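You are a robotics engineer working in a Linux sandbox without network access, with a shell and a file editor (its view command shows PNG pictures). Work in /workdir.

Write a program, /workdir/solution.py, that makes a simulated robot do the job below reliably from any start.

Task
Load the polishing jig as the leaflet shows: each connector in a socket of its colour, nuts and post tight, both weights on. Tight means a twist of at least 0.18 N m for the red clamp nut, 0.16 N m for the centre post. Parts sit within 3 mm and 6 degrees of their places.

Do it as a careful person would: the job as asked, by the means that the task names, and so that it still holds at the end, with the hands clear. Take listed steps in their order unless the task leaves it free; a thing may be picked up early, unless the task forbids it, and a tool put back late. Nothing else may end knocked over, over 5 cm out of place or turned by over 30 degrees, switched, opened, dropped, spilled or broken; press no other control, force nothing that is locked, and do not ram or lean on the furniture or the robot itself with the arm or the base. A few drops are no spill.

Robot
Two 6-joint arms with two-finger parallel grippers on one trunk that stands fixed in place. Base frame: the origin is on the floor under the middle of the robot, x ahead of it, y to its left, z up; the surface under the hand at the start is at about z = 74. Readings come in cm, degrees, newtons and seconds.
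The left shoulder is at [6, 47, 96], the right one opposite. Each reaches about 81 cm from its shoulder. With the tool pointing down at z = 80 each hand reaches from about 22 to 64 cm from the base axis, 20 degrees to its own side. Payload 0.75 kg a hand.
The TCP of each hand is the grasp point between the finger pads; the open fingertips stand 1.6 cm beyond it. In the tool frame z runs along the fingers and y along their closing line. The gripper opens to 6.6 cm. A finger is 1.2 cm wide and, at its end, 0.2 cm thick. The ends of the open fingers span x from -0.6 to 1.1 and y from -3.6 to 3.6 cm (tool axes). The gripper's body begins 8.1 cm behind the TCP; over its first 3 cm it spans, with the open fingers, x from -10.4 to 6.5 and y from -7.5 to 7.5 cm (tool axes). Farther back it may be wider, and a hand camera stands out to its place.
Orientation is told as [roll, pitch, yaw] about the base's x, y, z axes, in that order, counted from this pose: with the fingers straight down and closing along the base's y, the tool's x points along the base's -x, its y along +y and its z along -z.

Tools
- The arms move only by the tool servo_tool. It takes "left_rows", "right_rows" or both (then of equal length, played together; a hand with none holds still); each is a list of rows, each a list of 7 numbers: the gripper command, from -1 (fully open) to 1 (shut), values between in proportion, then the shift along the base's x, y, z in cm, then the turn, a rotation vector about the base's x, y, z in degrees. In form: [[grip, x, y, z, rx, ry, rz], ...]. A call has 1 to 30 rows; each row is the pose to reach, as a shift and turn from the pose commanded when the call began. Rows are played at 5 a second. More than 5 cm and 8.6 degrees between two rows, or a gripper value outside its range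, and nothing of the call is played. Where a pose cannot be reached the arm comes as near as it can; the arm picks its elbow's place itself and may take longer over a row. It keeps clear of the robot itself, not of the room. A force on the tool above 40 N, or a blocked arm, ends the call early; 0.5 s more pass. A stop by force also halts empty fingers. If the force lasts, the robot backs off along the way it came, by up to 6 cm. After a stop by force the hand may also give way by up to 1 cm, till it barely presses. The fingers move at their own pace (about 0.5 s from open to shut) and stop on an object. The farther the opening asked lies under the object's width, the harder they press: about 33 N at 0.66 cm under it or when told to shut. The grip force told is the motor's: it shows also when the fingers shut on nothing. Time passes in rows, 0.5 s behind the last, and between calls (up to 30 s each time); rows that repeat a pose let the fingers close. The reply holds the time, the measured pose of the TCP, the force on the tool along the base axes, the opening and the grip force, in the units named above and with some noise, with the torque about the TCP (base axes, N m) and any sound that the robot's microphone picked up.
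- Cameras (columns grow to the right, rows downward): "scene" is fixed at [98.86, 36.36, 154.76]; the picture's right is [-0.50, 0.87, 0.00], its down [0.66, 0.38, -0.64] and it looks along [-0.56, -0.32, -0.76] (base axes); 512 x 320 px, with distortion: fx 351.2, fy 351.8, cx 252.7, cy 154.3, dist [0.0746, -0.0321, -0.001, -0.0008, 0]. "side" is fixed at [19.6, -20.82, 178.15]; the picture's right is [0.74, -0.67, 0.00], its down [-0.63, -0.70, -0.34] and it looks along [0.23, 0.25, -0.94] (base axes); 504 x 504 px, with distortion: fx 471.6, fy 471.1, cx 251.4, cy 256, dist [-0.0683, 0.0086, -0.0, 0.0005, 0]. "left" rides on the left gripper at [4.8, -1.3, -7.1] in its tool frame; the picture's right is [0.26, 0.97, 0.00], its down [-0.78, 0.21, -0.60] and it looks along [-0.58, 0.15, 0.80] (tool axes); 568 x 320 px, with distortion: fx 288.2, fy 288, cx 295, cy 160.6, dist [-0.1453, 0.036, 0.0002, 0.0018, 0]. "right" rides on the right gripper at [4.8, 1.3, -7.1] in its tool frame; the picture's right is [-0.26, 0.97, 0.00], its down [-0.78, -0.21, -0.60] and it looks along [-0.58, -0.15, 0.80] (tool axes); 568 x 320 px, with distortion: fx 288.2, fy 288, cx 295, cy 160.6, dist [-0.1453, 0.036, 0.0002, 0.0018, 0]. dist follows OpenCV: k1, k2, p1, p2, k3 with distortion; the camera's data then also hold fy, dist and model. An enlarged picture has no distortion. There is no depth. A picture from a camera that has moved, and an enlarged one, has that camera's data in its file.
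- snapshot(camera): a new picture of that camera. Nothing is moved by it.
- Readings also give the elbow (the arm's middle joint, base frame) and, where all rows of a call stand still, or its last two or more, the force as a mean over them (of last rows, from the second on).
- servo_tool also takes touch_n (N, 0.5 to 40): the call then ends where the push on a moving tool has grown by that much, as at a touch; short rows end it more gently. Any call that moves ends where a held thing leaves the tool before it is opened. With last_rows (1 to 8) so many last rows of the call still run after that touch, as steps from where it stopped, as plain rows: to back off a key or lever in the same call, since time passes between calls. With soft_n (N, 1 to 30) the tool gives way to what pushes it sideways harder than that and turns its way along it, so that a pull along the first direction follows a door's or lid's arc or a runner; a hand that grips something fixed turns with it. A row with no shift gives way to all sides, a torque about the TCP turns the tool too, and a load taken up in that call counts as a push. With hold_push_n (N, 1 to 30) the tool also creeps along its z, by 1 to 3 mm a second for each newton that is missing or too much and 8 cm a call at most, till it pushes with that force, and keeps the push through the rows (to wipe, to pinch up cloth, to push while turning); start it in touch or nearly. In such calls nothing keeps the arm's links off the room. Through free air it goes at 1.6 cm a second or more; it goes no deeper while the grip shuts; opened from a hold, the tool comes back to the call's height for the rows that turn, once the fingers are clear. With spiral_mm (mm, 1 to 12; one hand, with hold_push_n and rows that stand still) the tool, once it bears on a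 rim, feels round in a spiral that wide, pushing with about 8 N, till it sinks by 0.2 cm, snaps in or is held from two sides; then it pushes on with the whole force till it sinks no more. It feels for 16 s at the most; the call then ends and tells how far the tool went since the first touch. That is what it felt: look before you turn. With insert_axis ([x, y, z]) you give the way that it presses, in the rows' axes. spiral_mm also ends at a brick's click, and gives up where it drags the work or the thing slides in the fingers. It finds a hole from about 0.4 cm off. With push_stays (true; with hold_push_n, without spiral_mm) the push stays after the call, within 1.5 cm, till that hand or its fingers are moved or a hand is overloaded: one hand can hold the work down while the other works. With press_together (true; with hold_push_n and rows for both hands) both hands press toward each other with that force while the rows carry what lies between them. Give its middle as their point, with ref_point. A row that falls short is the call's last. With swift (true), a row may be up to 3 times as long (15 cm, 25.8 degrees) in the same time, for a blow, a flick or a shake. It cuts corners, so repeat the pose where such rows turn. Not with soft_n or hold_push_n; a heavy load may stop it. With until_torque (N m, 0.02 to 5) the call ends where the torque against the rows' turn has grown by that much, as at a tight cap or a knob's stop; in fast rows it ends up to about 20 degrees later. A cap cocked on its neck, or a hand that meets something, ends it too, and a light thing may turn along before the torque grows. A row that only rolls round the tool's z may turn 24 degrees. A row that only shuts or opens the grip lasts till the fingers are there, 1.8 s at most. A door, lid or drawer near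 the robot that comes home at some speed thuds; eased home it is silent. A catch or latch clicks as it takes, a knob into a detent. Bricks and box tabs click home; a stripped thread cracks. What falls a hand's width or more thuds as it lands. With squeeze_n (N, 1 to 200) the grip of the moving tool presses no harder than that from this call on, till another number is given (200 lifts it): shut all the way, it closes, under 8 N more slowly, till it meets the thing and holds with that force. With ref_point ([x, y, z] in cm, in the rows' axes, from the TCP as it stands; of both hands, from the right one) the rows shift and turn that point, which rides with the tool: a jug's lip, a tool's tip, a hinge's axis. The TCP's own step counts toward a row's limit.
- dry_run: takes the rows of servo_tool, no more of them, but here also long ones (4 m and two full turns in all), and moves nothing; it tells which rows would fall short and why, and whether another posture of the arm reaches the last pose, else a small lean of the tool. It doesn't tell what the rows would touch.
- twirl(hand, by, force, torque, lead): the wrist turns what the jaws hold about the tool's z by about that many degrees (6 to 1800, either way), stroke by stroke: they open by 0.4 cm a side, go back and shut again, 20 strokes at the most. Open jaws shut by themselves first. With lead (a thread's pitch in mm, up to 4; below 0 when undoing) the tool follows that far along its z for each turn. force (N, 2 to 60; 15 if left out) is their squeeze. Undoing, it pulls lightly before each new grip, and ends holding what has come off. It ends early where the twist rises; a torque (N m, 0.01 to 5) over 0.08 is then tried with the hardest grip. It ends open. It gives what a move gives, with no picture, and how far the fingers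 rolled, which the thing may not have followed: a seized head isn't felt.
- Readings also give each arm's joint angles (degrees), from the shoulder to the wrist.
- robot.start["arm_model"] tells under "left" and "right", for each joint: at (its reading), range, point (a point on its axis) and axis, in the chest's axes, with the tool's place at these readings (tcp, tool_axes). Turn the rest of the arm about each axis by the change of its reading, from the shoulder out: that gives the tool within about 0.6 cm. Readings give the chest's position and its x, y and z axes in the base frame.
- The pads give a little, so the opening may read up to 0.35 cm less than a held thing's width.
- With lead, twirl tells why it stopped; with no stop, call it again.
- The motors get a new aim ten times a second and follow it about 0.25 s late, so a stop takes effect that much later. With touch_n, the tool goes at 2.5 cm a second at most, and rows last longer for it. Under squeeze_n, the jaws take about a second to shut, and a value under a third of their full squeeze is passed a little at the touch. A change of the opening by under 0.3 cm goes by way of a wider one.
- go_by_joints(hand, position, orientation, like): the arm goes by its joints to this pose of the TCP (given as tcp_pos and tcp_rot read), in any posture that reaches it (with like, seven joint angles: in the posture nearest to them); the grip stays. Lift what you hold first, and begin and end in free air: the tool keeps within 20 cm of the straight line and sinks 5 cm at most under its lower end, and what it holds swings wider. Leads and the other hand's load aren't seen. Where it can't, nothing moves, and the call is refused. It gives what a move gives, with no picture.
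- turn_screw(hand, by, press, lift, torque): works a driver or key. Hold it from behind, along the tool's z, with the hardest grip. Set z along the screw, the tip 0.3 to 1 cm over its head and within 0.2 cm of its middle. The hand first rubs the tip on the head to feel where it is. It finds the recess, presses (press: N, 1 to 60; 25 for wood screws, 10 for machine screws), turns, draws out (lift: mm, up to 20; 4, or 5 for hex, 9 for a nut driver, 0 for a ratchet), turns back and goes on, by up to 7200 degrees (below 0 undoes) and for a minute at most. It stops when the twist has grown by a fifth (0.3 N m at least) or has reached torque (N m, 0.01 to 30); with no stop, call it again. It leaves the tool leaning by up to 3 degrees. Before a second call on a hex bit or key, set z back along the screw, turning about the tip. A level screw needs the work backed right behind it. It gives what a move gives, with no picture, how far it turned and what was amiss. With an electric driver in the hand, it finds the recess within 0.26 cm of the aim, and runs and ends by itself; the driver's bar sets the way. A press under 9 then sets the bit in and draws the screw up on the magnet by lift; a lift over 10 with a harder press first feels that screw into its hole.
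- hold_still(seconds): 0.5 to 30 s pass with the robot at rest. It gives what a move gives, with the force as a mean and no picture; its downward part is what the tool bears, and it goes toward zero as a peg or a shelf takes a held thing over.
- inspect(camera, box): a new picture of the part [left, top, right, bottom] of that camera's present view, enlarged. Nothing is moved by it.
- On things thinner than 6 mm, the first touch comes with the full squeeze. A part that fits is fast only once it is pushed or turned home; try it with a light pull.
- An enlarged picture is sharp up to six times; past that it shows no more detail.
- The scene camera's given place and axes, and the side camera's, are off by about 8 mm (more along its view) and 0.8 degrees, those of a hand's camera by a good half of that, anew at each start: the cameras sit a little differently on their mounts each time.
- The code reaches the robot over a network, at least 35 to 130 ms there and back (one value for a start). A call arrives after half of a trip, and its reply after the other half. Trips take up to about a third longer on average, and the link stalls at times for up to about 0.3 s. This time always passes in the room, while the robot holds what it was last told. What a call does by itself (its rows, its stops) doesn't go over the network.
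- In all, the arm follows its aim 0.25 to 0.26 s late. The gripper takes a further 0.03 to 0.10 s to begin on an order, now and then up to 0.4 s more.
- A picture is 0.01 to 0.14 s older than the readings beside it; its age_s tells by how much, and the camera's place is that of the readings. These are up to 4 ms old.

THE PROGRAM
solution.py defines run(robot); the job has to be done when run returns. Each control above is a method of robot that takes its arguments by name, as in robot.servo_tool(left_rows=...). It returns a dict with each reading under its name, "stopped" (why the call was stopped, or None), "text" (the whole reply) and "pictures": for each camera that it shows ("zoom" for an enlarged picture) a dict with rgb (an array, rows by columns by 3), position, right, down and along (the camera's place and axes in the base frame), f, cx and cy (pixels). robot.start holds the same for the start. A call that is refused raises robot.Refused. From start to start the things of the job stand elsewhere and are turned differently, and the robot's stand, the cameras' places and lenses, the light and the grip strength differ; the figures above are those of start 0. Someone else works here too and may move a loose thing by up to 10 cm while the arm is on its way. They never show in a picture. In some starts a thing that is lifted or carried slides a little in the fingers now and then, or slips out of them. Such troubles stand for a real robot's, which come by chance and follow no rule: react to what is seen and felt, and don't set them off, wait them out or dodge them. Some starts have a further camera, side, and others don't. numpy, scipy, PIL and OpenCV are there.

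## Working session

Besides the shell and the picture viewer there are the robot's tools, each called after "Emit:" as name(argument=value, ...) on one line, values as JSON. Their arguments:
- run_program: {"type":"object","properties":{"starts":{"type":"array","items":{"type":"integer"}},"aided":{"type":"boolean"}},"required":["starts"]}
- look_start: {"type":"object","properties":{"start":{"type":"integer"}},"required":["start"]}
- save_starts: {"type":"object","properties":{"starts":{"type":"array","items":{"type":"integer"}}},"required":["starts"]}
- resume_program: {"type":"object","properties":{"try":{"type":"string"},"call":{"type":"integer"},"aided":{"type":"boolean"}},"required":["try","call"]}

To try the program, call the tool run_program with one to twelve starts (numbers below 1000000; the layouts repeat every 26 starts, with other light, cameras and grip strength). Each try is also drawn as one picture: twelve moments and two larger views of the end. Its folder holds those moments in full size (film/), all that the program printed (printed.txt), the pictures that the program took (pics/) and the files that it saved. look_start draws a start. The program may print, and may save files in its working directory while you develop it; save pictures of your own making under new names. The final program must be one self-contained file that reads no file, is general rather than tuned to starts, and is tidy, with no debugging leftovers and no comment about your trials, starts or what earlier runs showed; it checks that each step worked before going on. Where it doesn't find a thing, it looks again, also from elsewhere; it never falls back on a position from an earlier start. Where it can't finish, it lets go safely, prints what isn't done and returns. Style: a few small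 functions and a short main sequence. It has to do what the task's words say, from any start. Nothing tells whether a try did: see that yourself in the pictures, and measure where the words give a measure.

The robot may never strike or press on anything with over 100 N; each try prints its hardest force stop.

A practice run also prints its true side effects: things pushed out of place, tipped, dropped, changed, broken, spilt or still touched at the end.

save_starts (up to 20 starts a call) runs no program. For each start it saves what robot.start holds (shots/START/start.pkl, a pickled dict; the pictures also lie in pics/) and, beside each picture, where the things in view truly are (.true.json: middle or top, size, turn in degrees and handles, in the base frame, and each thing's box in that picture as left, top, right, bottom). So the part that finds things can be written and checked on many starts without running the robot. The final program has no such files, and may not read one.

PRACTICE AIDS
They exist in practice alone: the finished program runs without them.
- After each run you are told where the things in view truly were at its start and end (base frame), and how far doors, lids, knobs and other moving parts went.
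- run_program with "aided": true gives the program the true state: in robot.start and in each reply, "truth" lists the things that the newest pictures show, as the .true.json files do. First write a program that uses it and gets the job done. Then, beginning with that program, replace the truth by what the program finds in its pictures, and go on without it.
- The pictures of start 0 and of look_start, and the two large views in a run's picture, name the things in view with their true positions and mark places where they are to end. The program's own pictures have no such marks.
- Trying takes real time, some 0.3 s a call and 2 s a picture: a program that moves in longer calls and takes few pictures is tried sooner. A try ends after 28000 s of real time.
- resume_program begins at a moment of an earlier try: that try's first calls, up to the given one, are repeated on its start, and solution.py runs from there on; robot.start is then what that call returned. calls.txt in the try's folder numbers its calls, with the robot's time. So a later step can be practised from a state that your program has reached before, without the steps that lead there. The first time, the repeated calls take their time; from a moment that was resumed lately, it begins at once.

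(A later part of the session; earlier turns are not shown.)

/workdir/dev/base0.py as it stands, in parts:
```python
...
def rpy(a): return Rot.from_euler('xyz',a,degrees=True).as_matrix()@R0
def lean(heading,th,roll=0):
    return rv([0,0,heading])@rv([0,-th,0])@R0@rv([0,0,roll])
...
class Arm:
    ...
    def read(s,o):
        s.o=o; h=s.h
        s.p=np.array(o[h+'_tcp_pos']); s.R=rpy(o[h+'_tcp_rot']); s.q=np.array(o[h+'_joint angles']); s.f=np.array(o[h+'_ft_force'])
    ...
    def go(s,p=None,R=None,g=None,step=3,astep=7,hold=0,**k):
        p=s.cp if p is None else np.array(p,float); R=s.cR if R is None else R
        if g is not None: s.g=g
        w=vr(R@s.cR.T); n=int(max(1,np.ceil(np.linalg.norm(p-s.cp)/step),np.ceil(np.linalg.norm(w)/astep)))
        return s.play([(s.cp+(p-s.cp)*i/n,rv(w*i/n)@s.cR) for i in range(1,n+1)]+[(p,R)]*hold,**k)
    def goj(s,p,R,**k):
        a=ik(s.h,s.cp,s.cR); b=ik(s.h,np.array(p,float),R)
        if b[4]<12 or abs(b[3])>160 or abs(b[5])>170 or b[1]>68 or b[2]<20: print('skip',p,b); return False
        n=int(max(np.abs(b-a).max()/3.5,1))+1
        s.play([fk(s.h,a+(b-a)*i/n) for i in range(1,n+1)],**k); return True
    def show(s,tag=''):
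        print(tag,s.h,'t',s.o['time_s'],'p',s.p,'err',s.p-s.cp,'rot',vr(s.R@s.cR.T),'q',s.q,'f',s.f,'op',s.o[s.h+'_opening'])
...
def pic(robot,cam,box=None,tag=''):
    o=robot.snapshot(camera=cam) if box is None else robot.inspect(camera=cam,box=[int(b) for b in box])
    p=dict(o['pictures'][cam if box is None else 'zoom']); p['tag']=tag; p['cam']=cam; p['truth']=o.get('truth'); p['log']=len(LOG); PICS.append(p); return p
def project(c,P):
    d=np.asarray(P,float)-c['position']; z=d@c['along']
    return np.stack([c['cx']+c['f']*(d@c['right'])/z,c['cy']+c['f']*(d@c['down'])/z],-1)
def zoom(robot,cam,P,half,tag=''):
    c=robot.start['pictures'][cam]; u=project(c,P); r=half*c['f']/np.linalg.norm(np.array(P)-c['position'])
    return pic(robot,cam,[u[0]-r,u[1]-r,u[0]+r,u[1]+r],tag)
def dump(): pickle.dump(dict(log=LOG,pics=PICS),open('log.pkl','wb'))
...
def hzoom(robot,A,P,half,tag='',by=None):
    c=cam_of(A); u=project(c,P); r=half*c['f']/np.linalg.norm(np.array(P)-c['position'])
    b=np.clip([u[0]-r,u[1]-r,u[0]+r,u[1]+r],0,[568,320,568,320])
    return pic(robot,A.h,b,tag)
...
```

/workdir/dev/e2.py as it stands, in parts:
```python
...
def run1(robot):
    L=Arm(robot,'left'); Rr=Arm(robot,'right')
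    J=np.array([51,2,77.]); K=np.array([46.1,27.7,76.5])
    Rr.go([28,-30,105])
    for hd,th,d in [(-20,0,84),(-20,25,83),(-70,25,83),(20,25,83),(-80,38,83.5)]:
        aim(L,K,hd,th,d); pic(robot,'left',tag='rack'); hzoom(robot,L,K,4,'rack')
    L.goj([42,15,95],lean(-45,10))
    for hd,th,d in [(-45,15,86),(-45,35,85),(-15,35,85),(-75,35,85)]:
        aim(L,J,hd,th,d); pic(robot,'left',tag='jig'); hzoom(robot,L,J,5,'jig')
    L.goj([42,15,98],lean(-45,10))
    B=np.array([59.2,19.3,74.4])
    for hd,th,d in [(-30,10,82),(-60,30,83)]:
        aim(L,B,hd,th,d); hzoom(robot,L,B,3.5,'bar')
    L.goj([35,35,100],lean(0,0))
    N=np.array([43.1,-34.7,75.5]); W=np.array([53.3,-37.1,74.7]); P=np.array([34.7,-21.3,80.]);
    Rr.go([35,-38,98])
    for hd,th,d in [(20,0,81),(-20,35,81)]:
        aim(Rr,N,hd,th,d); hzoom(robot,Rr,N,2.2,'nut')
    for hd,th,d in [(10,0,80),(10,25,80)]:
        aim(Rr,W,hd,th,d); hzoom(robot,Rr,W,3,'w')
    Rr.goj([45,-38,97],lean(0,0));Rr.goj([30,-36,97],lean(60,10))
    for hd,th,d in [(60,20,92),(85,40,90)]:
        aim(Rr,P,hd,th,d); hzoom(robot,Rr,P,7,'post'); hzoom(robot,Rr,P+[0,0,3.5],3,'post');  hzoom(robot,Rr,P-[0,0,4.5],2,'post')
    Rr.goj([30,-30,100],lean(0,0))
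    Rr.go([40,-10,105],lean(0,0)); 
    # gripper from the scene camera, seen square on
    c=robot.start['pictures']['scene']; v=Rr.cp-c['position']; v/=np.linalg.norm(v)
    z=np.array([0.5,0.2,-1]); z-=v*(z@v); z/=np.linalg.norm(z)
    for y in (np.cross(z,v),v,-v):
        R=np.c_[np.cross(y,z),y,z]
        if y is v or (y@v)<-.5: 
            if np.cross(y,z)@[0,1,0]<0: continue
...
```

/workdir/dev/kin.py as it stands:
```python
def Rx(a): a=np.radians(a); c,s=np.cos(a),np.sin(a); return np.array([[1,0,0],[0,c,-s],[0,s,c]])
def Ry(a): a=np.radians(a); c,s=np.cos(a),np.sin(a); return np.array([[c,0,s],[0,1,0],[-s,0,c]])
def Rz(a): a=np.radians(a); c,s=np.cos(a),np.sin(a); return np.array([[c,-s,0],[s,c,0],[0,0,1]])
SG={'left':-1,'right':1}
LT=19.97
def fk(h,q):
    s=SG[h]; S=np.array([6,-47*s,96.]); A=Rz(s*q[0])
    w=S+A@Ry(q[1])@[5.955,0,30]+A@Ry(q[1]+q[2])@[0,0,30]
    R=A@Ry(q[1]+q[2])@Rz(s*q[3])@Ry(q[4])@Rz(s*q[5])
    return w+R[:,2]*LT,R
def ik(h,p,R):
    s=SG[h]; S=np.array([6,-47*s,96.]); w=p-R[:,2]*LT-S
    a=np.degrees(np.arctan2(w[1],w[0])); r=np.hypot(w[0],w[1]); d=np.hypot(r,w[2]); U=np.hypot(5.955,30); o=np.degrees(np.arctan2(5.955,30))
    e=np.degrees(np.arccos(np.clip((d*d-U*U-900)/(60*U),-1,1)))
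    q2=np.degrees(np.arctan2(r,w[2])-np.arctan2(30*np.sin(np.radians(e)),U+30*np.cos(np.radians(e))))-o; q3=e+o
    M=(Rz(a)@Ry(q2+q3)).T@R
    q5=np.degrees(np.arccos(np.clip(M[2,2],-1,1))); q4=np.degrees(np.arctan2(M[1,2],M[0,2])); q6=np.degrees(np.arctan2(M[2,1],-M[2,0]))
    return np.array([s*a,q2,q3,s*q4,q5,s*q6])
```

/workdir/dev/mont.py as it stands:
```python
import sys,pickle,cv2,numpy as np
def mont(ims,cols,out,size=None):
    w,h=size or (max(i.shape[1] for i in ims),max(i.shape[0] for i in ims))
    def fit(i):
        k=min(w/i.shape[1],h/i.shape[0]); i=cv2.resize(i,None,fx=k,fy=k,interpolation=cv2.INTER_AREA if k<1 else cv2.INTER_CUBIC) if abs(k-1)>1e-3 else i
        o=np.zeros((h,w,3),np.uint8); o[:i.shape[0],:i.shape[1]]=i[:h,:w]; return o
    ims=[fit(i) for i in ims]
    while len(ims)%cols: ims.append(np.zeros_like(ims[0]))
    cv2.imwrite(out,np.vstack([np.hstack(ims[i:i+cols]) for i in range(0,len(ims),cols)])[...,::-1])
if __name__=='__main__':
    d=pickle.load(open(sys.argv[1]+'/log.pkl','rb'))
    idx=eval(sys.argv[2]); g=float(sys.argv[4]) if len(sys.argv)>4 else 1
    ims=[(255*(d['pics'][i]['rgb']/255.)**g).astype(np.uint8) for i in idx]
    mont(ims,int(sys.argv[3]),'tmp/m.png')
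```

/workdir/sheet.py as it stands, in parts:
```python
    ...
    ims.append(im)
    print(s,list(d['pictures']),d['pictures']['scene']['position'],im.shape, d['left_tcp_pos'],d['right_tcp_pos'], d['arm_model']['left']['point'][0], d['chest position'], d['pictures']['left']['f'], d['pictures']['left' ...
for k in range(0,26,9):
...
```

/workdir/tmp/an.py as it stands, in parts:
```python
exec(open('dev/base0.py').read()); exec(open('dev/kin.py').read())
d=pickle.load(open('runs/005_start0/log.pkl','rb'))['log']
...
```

Emit:
run_program(starts=[0], aided=true)

```text
start 0: the program crashed; ended at 125 s after 60 calls; force stops 0; side effects: none; picture: runs/008_start0/film.png
truly, at the start (base frame, cm): blue stub connector middle [44.1, 27.7, 76.9], turned -92.0 degrees; blue stub connector middle [48.0, 24.0, 76.9], turned -92.0 degrees; clamp bar middle [26.8, 18.7, 74.4], turned -125.0 degrees; beige stub connector middle [44.0, 24.1, 76.9], turned -92.0 degrees; beige stub connector middle [48.2, 31.2, 76.9], turned -92.0 degrees; clamp bar middle [62.1, 34.4, 74.4], turned -115.0 degrees; teal stub connector middle [44.2, 31.3, 76.9], turned -92.0 degrees; teal stub connector middle [48.1, 27.6, 76.9], turned -92.0 degrees; clamp bar middle [59.2, 19.3, 74.4], turned 163.0 degrees; ring weight middle [61.5, -21.2, 74.7], turned -85.0 degrees; ring weight middle [53.3, -37.1, 74.7], turned 66.0 degrees; red clamp nut middle [61.9, -4.7, 75.4], turned 28.0 degrees; red clamp nut middle [43.1, -34.7, 75.4], turned -76.0 degrees; red clamp nut middle [55.7, -9.3, 75.4], turned -154.0 degrees; centre post middle [34.7, -21.3, 79.8], turned -75.0 degrees; connector rack middle [46.1, 27.7, 74.7], turned -92.0 degrees
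truly, at the end (base frame, cm): blue stub connector middle [44.1, 27.7, 76.9], turned -92.0 degrees; blue stub connector middle [48.0, 24.0, 76.9], turned -92.0 degrees; clamp bar middle [26.8, 18.7, 74.4], turned -125.0 degrees; beige stub connector middle [44.0, 24.1, 76.9], turned -92.0 degrees; beige stub connector middle [48.2, 31.2, 76.9], turned -92.0 degrees; clamp bar middle [62.1, 34.4, 74.4], turned -115.0 degrees; teal stub connector middle [44.2, 31.3, 76.9], turned -92.0 degrees; teal stub connector middle [48.1, 27.6, 76.9], turned -92.0 degrees; clamp bar middle [61.5, 14.3, 74.4], turned 163.0 degrees; ring weight middle [61.5, -21.2, 74.7], turned -85.0 degrees; ring weight middle [53.3, -37.1, 74.7], turned 66.0 degrees; red clamp nut middle [61.9, -4.7, 75.4], turned 28.0 degrees; red clamp nut middle [43.1, -34.7, 75.4], turned -76.0 degrees; red clamp nut middle [55.7, -9.3, 75.4], turned -154.0 degrees; centre post middle [34.7, -21.3, 79.8], turned -75.0 degrees; nut board middle [44.5, -21.5, 74.6], turned -90.0 degrees
Traceback (most recent call last):
  File "solution.py", line 77, in run
    try: run1(robot)
         ~~~~^^^^^^^
  File "solution.py", line 101, in run1
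    aim(Rr,P,hd,th,d); hzoom(robot,Rr,P,7,'post'); hzoom(robot,Rr,P+[0,0,3.5],3,'post');  hzoom(robot,Rr,P-[0,0,4.5],2,'post')
                                                                                          ~~~~~^^^^^^^^^^^^^^^^^^^^^^^^^^^^^^^
  File "solution.py", line 55, in hzoom
    return pic(robot,A.h,b,tag)
  File "solution.py", line 39, in pic
    o=robot.snapshot(camera=cam) if box is None else robot.inspect(camera=cam,box=[int(b) for b in box])
                                                     ~~~~~~~~~~~~~^^^^^^^^^^^^^^^^^^^^^^^^^^^^^^^^^^^^^^
Refused: the box must be [left, top, right, bottom]
```

```bash
cd /workdir; r=$(ls -d runs/* | tail -1); echo $r; python3 dev/mont.py $r "[1,3,9,11,13,15,18,19,20,21,22,23]" 3 0.8
```

```text
runs/008_start0
```

View /workdir/tmp/m.png

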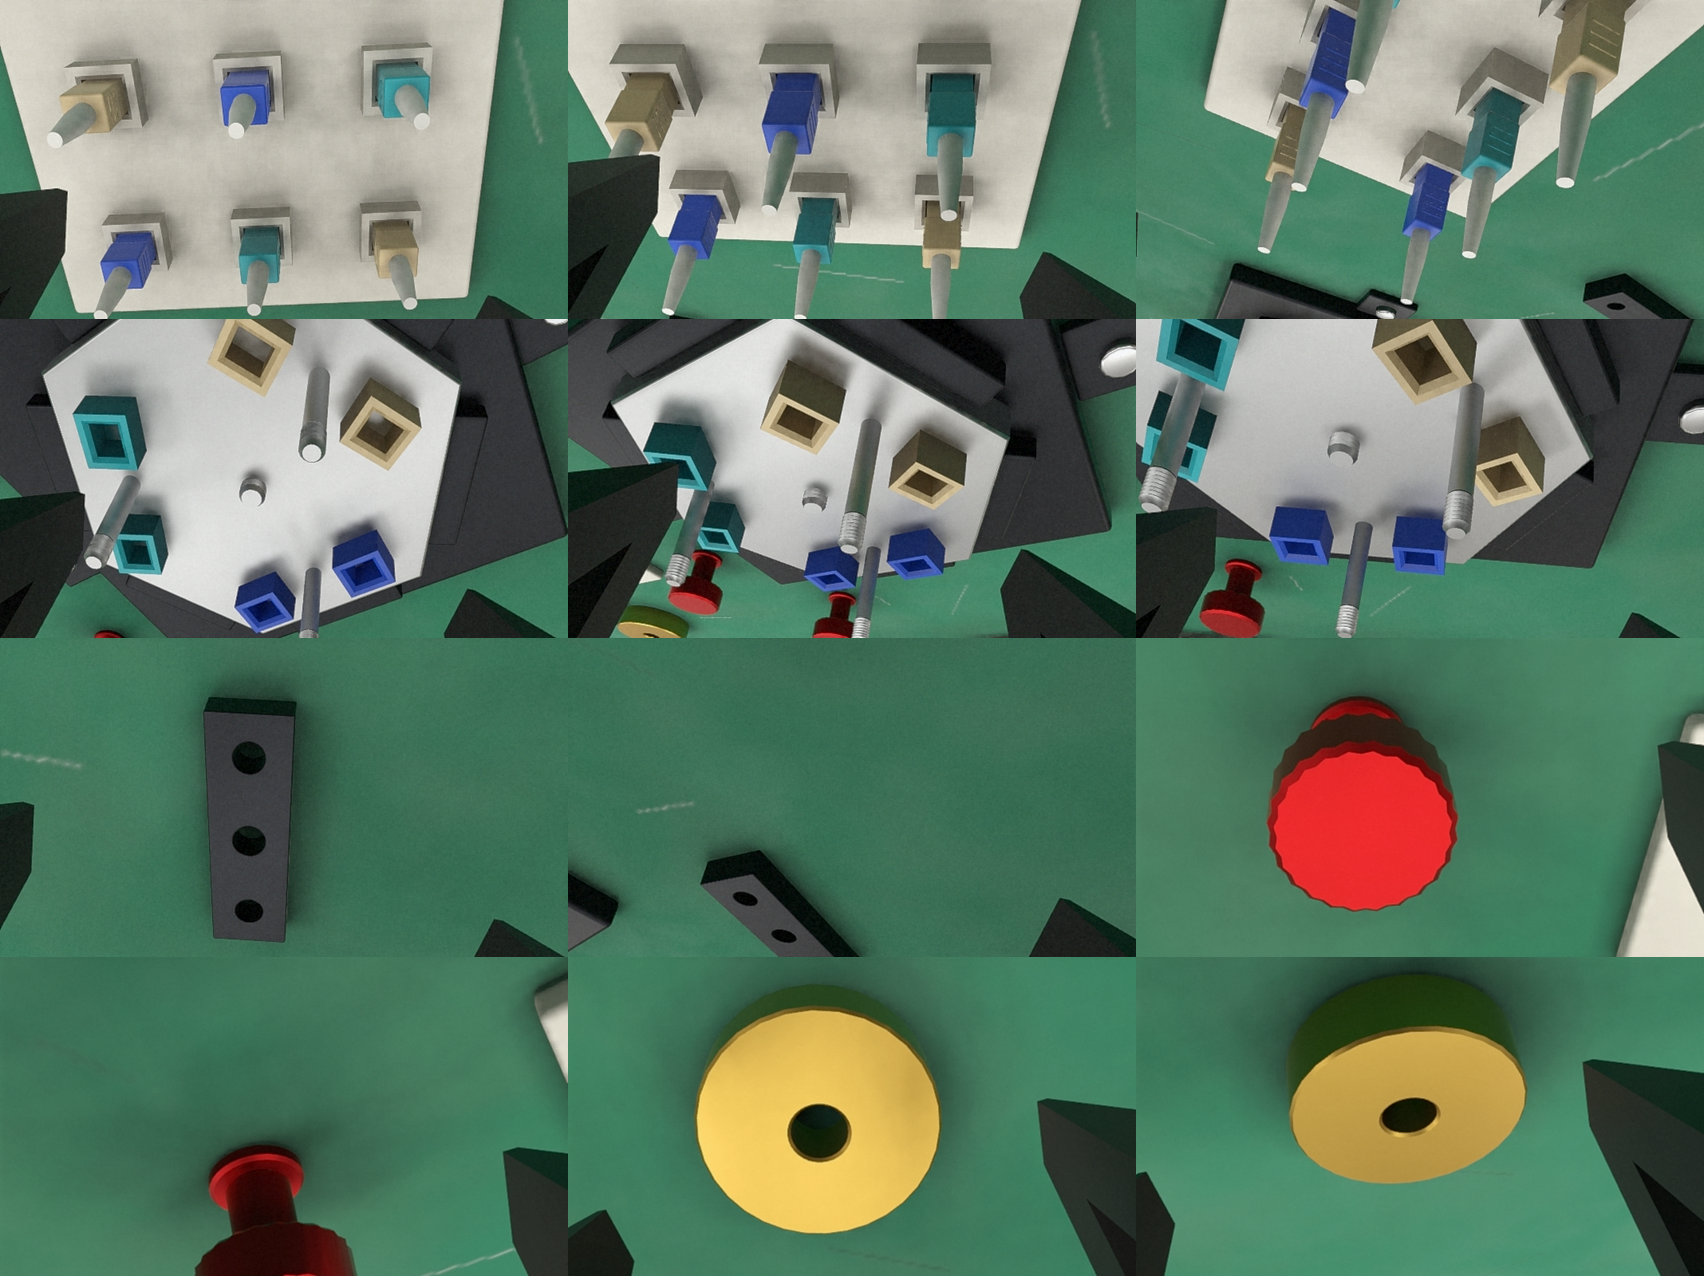

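```bash
cd /workdir; python3 - <<'E'
s=open('dev/base0.py').read()
s=s.replace("b=np.clip([u[0]-r,u[1]-r,u[0]+r,u[1]+r],0,[568,320,568,320])","u=np.clip(u,min(r,150),[568-min(r,150),320-min(r,150)]); b=np.clip([u[0]-r,u[1]-r,u[0]+r,u[1]+r],0,[568,320,568,320])")
open('dev/base0.py','w').write(s)
s=open('dev/e2.py').read()
a=s.index("    Rr.go([28,-30,105])"); b=s.index("    N=np.array")
s=s[:a]+s[b:]
s=s.replace("[(20,0,81),(-20,35,81)]","[(-20,25,81),(50,30,79.5)]").replace("hzoom(robot,Rr,N,2.2,'nut')","hzoom(robot,Rr,N,3.5,'nut')").replace("[(10,0,80),(10,25,80)]","[]")
s=s.replace("    Rr.goj([30,-30,100],lean(0,0))","    zoom(robot,'scene',P,7);zoom(robot,'side',P,7);zoom(robot,'scene',N,7)\n    Rr.goj([30,-30,100],lean(0,0))")
open('dev/e3.py','w').write(s)
E
cat dev/base0.py dev/kin.py dev/e3.py > solution.py
```

```text
(no output)
```

Emit:
run_program(starts=[0], aided=true)

```text
start 0: the program crashed; ended at 57 s after 25 calls; force stops 0; side effects: none; picture: runs/009_start0/film.png
truly, at the start (base frame, cm): blue stub connector middle [44.1, 27.7, 76.9], turned -92.0 degrees; blue stub connector middle [48.0, 24.0, 76.9], turned -92.0 degrees; clamp bar middle [26.8, 18.7, 74.4], turned -125.0 degrees; beige stub connector middle [44.0, 24.1, 76.9], turned -92.0 degrees; beige stub connector middle [48.2, 31.2, 76.9], turned -92.0 degrees; clamp bar middle [62.1, 34.4, 74.4], turned -115.0 degrees; teal stub connector middle [44.2, 31.3, 76.9], turned -92.0 degrees; teal stub connector middle [48.1, 27.6, 76.9], turned -92.0 degrees; clamp bar middle [59.2, 19.3, 74.4], turned 163.0 degrees; ring weight middle [61.5, -21.2, 74.7], turned -85.0 degrees; ring weight middle [53.3, -37.1, 74.7], turned 66.0 degrees; red clamp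 nut middle [61.9, -4.7, 75.4], turned 28.0 degrees; red clamp nut middle [43.1, -34.7, 75.4], turned -76.0 degrees; red clamp nut middle [55.7, -9.3, 75.4], turned -154.0 degrees; centre post middle [34.7, -21.3, 79.8], turned -75.0 degrees; connector rack middle [46.1, 27.7, 74.7], turned -92.0 degrees
truly, at the end (base frame, cm): blue stub connector middle [44.1, 27.7, 76.9], turned -92.0 degrees; blue stub connector middle [48.0, 24.0, 76.9], turned -92.0 degrees; clamp bar middle [26.8, 18.7, 74.4], turned -125.0 degrees; beige stub connector middle [44.0, 24.1, 76.9], turned -92.0 degrees; beige stub connector middle [48.2, 31.2, 76.9], turned -92.0 degrees; clamp bar middle [62.1, 34.4, 74.4], turned -115.0 degrees; teal stub connector middle [44.2, 31.3, 76.9], turned -92.0 degrees; teal stub connector middle [48.1, 27.6, 76.9], turned -92.0 degrees; clamp bar middle [59.2, 19.3, 74.4], turned 163.0 degrees; ring weight middle [61.5, -21.2, 74.7], turned -85.0 degrees; ring weight middle [53.3, -37.1, 74.7], turned 66.0 degrees; red clamp nut middle [61.9, -4.7, 75.4], turned 28.0 degrees; red clamp nut middle [34.2, -33.0, 75.1], turned -103.0 degrees; red clamp nut middle [55.7, -9.3, 75.4], turned -154.0 degrees; centre post middle [34.7, -21.3, 79.8], turned -75.0 degrees; nut board middle [44.5, -21.5, 74.6], turned -90.0 degrees
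 right t 56.8 p [ 40.22  -9.98 103.81] err [ 0.22  0.02 -1.19] rot [-0.86  1.98  0.32] q [ 52.9   9.9   0.   87.4 -17.8  55.1  23.3] f [4.4 4.9 1.1] op 6.6
Traceback (most recent call last):
  File "solution.py", line 77, in run
    try: run1(robot)
         ~~~~^^^^^^^
  File "solution.py", line 102, in run1
    zoom(robot,'scene',Rr.p-Rr.R[:,2]*7,14,'grip'); zoom(robot,'scene',Rr.p-Rr.R[:,2]*3,7,'grip')
    ~~~~^^^^^^^^^^^^^^^^^^^^^^^^^^^^^^^^^^^^^^^^^^
  File "solution.py", line 46, in zoom
    return pic(robot,cam,[u[0]-r,u[1]-r,u[0]+r,u[1]+r],tag)
  File "solution.py", line 39, in pic
    o=robot.snapshot(camera=cam) if box is None else robot.inspect(camera=cam,box=[int(b) for b in box])
                                                     ~~~~~~~~~~~~~^^^^^^^^^^^^^^^^^^^^^^^^^^^^^^^^^^^^^^
Refused: -26 is not a number from 0 to 320
```

```bash
cd /workdir; r=$(ls -d runs/* | tail -1); echo $r; python3 dev/mont.py $r "[0,1,2,3,4,5,6,7,8,11,12,13]" 3 0.7
```

```text
runs/009_start0Traceback (most recent call last):
  File "/workdir/dev/mont.py", line 13, in <module>
    ims=[(255*(d['pics'][i]['rgb']/255.)**g).astype(np.uint8) for i in idx]
               ~~~~~~~~~^^^
IndexError: list index out of range
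```

View /workdir/tmp/m.png

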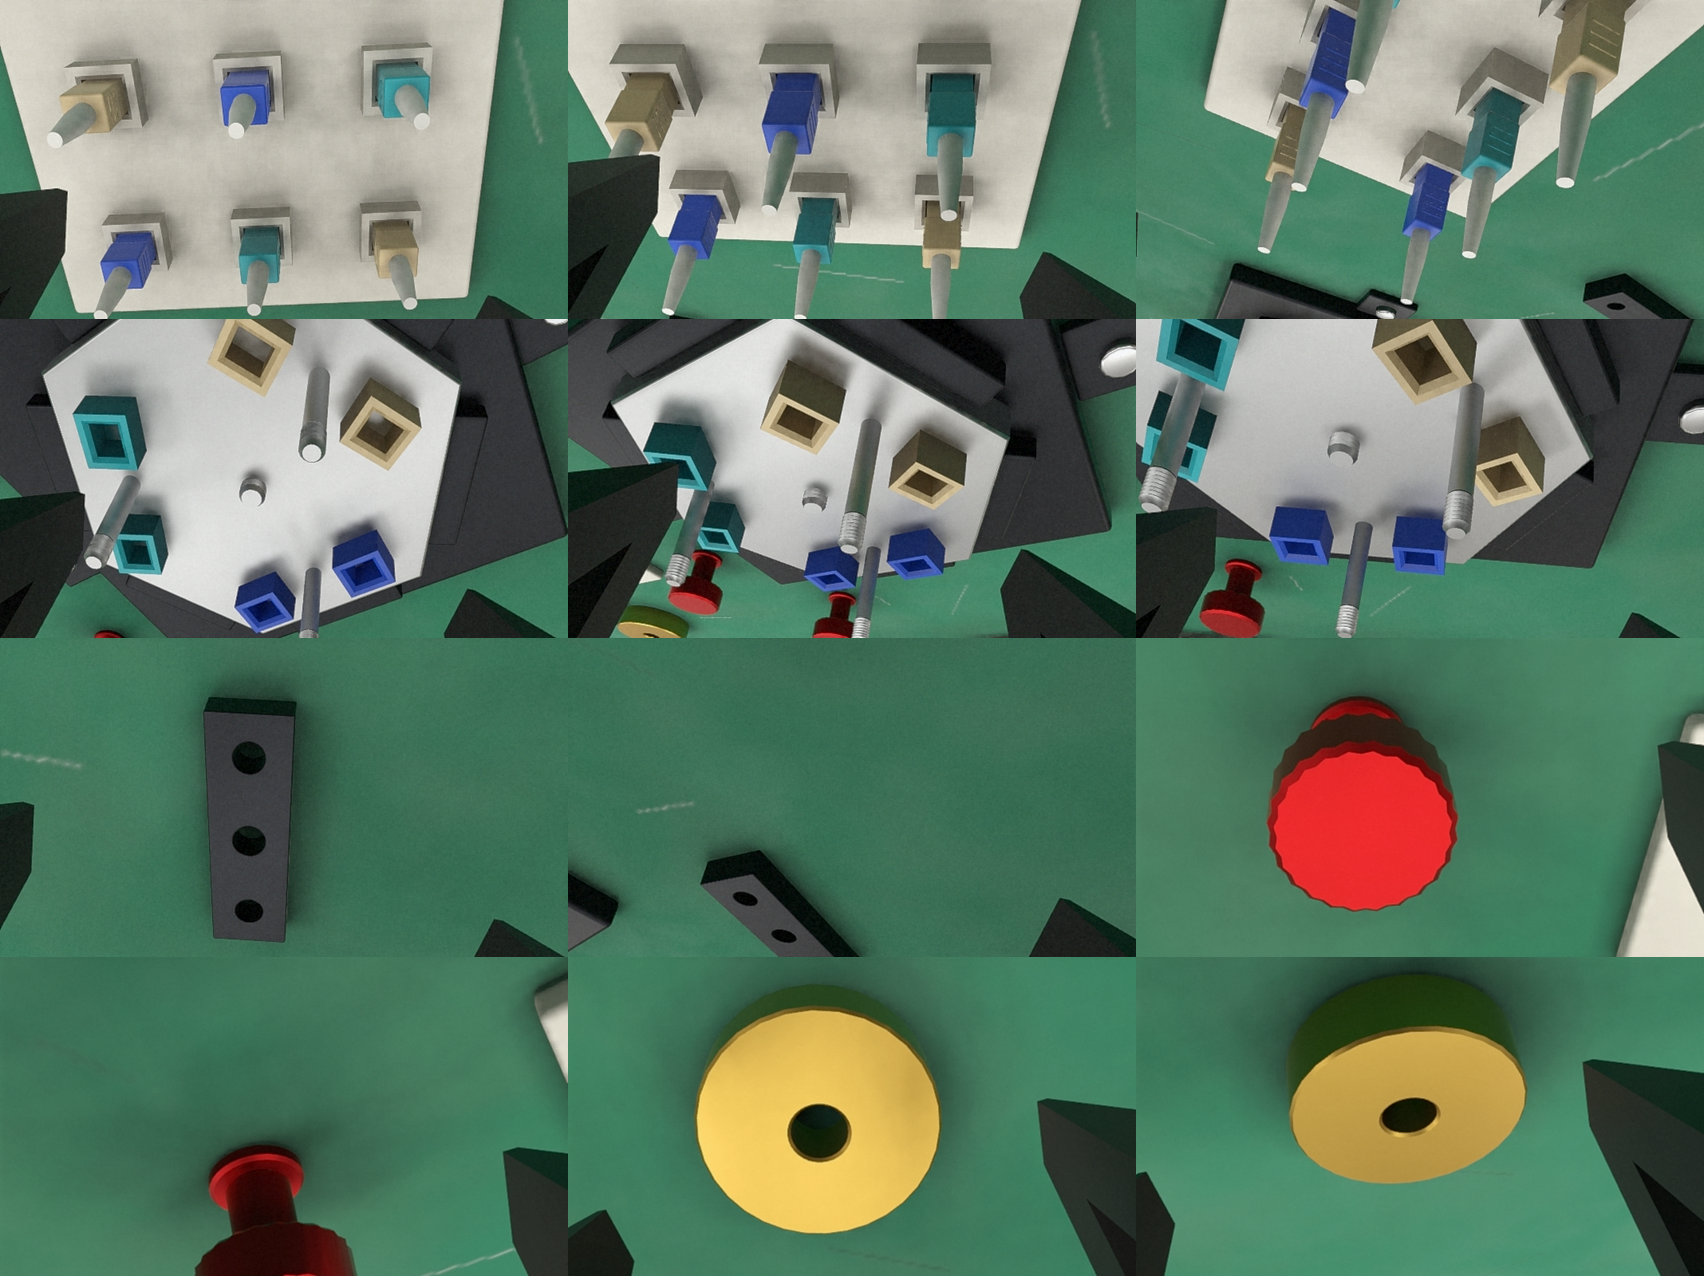

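```bash
cd /workdir; r=$(ls -d runs/* | tail -1); python3 dev/mont.py $r "[0,1,2,3,4,5,6,8,10]" 3 0.7; python3 - <<'E'
import pickle
d=pickle.load(open('/workdir/runs/009_start0/log.pkl','rb'))
for p in d['pics']:
    print(p['tag'],[(t['centre'],t['tilt']) for t in p['truth'] if 'nut' in t['name'] and t['centre'][1]<-30] if isinstance(p['truth'],list) else p['truth'].keys())
E
```

```text
nut [([37.9, -33.7, 75.7], 113)]
nut [([34.2, -33.0, 75.1], 76)]
post [([34.2, -33.0, 75.1], 76)]
post [([34.2, -33.0, 75.1], 76)]
post [([34.2, -33.0, 75.1], 76)]
post [([34.2, -33.0, 75.1], 76)]
post [([34.2, -33.0, 75.1], 76)]
post [([34.2, -33.0, 75.1], 76)]
 [([34.2, -33.0, 75.1], 76)]
 [([34.2, -33.0, 75.1], 76)]
 [([34.2, -33.0, 75.1], 76)]
```

View /workdir/tmp/m.png

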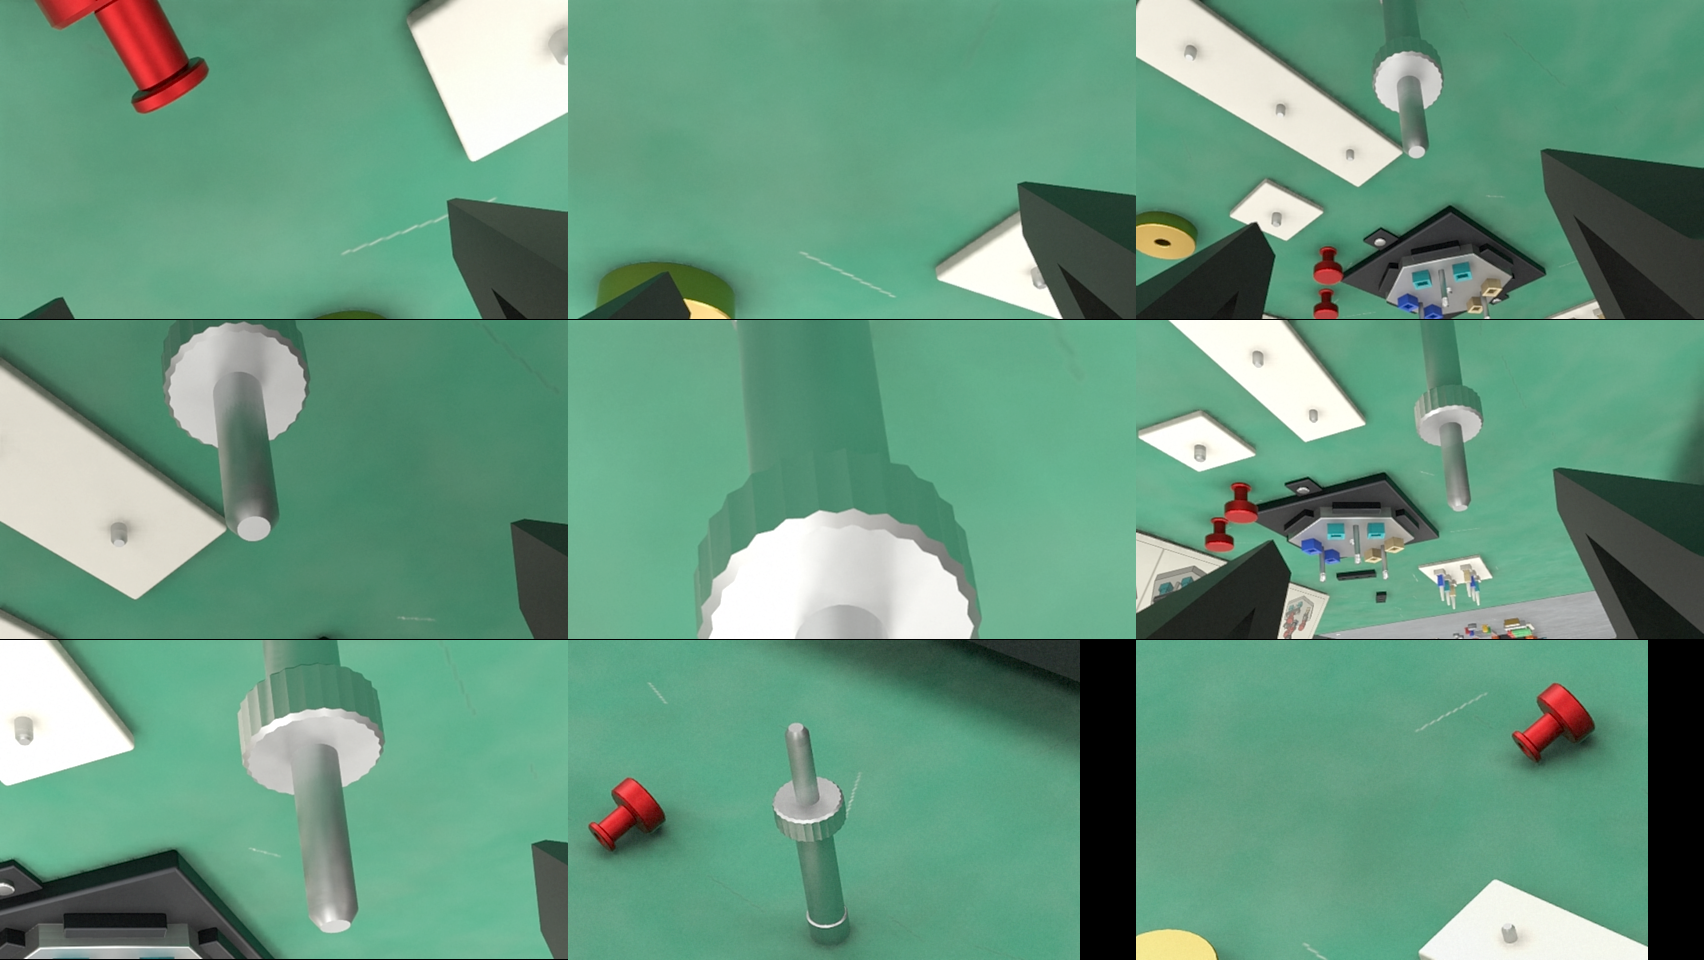

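```bash
cd /workdir; cat > dev/e4.py <<'E'
def run(robot):
    try: run1(robot)
    finally: dump()
def run1(robot):
    L=Arm(robot,'left'); Rr=Arm(robot,'right')
    L.goj([35,40,105],lean(0,0))
    P=np.array([44,-6,90.])
    c=robot.start['pictures']['scene']; v=P+[0,0,6]-c['position']; v/=np.linalg.norm(v)
    z=np.array([0.3,0.3,-1]); z-=v*(z@v); z/=np.linalg.norm(z)
    for y in (np.cross(z,v),-np.cross(z,v),v,-v):
        R=np.c_[np.cross(y,z),y,z]
        if Rr.goj(P,R):
            Rr.show()
            for h,b in ((15,8),(7,3)):
                try: zoom(robot,'scene',Rr.p-Rr.R[:,2]*b,h,'grip')
                except robot.Refused as e: print(e)
    for h,A in (('left',L),('right',Rr)):
        A.goj([42,50*(1 if h=='left' else -1),92],lean(0,0))
        for g in (-1,-.5,0,.5,.75,1):
            A.go(g=g,hold=4); pic(robot,h,[160,50,420,200],tag=f'fing {A.o[h+"_opening"]}'); pic(robot,h,tag='full')
E
cat dev/base0.py dev/kin.py dev/e4.py > solution.py
```

```text
(no output)
```

Emit:
run_program(starts=[0], aided=true)

```text
start 0: the program ran to its end; ended at 71 s after 54 calls; force stops 0; side effects: none; picture: runs/010_start0/film.png
truly, at the start (base frame, cm): blue stub connector middle [44.1, 27.7, 76.9], turned -92.0 degrees; blue stub connector middle [48.0, 24.0, 76.9], turned -92.0 degrees; clamp bar middle [26.8, 18.7, 74.4], turned -125.0 degrees; beige stub connector middle [44.0, 24.1, 76.9], turned -92.0 degrees; beige stub connector middle [48.2, 31.2, 76.9], turned -92.0 degrees; clamp bar middle [62.1, 34.4, 74.4], turned -115.0 degrees; teal stub connector middle [44.2, 31.3, 76.9], turned -92.0 degrees; teal stub connector middle [48.1, 27.6, 76.9], turned -92.0 degrees; clamp bar middle [59.2, 19.3, 74.4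], turned 163.0 degrees; ring weight middle [61.5, -21.2, 74.7], turned -85.0 degrees; ring weight middle [53.3, -37.1, 74.7], turned 66.0 degrees; red clamp nut middle [61.9, -4.7, 75.4], turned 28.0 degrees; red clamp nut middle [43.1, -34.7, 75.4], turned -76.0 degrees; red clamp nut middle [55.7, -9.3, 75.4], turned -154.0 degrees; centre post middle [34.7, -21.3, 79.8], turned -75.0 degrees; connector rack middle [46.1, 27.7, 74.7], turned -92.0 degrees
truly, at the end (base frame, cm): blue stub connector middle [44.1, 27.7, 76.9], turned -92.0 degrees; blue stub connector middle [48.0, 24.0, 76.9], turned -92.0 degrees; clamp bar middle [26.8, 18.7, 74.4], turned -125.0 degrees; beige stub connector middle [44.0, 24.1, 76.9], turned -92.0 degrees; beige stub connector middle [48.2, 31.2, 76.9], turned -92.0 degrees; clamp bar middle [62.1, 34.4, 74.4], turned -115.0 degrees; teal stub connector middle [44.2, 31.3, 76.9], turned -92.0 degrees; teal stub connector middle [48.1, 27.6, 76.9], turned -92.0 degrees; clamp bar middle [59.2, 19.3, 74.4], turned 163.0 degrees; ring weight middle [61.5, -21.2, 74.7], turned -85.0 degrees; ring weight middle [53.3, -37.1, 74.7], turned 66.0 degrees; red clamp nut middle [61.9, -4.7, 75.4], turned 28.0 degrees; red clamp nut middle [43.1, -34.7, 75.4], turned -76.0 degrees; red clamp nut middle [55.7, -9.3, 75.4], turned -154.0 degrees; centre post middle [34.7, -21.3, 79.8], turned -75.0 degrees; connector rack middle [46.1, 27.7, 74.7], turned -92.0 degrees
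 right t 7.2 p [43.73 -6.13 90.79] err [-0.27 -0.13  0.79] rot [0.92 0.44 0.67] q [48.3 22.4  0.  98.7 -8.7 18.5 16.4] f [-0.2  1.4  2.3] op 6.6
 right t 19.1 p [43.87 -6.38 90.23] err [-0.13 -0.38  0.23] rot [-1.7   0.83 -1.07] q [  48.9   23.4    0.    97.4  -14.8   21.4 -157.1] f [-0.9 -0.4  0.5] op 6.6
 right t 25.1 p [43.68 -6.2  90.13] err [-0.32 -0.2   0.13] rot [-1.21  1.63  0.57] q [ 48.5  23.5   0.   97.3  -9.2  21.2 -73.4] f [-0.1  0.5  0.7] op 6.6
 right t 37.0 p [43.9  -6.38 89.78] err [-0.1  -0.38 -0.22] rot [-0.7  -0.54 -0.31] q [ 48.8  23.5   0.   99.1 -16.4  18.  113.7] f [-0.3 -1.4 -0.2] op 6.6
```

```bash
cd /workdir; cat > tmp/an.py <<'E'
exec(open('dev/base0.py').read())
import sys; sys.path.insert(0,'dev'); from mont import mont
d=pickle.load(open('runs/010_start0/log.pkl','rb'))
ims=[]
for i in (0,1,4,5):
    p=d['pics'][i]; o=d['log'][p['log']-1]['o']; P=np.array(o['right_tcp_pos']); R=rpy(o['right_tcp_rot'])
    im=(255*(p['rgb']/255.)**.55).astype(np.uint8); im=cv2.resize(im,None,fx=2,fy=2,interpolation=cv2.INTER_CUBIC)
    ax=1 if i<4 else 0
    for a in range(-12,13,2):
        for z in range(-24,4,2):
            v=np.zeros(3); v[ax]=a; v[2]=z
            u=project(p,P+R@v)*2+.5; cv2.circle(im,tuple(u.round().astype(int)),2,(255,255,0) if a==0 or z==0 else (255,0,0),-1)
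            if a==0 and z%4==0 or z==2 and a%4==0: cv2.putText(im,str(z if a==0 else a),tuple(u.round().astype(int)+[3,-3]),0,.5,(255,255,0),1)
    ims.append(im[:,150:874])
mont(ims,2,'tmp/m.png')
E
python3 tmp/an.py
```

```text
(no output)
```

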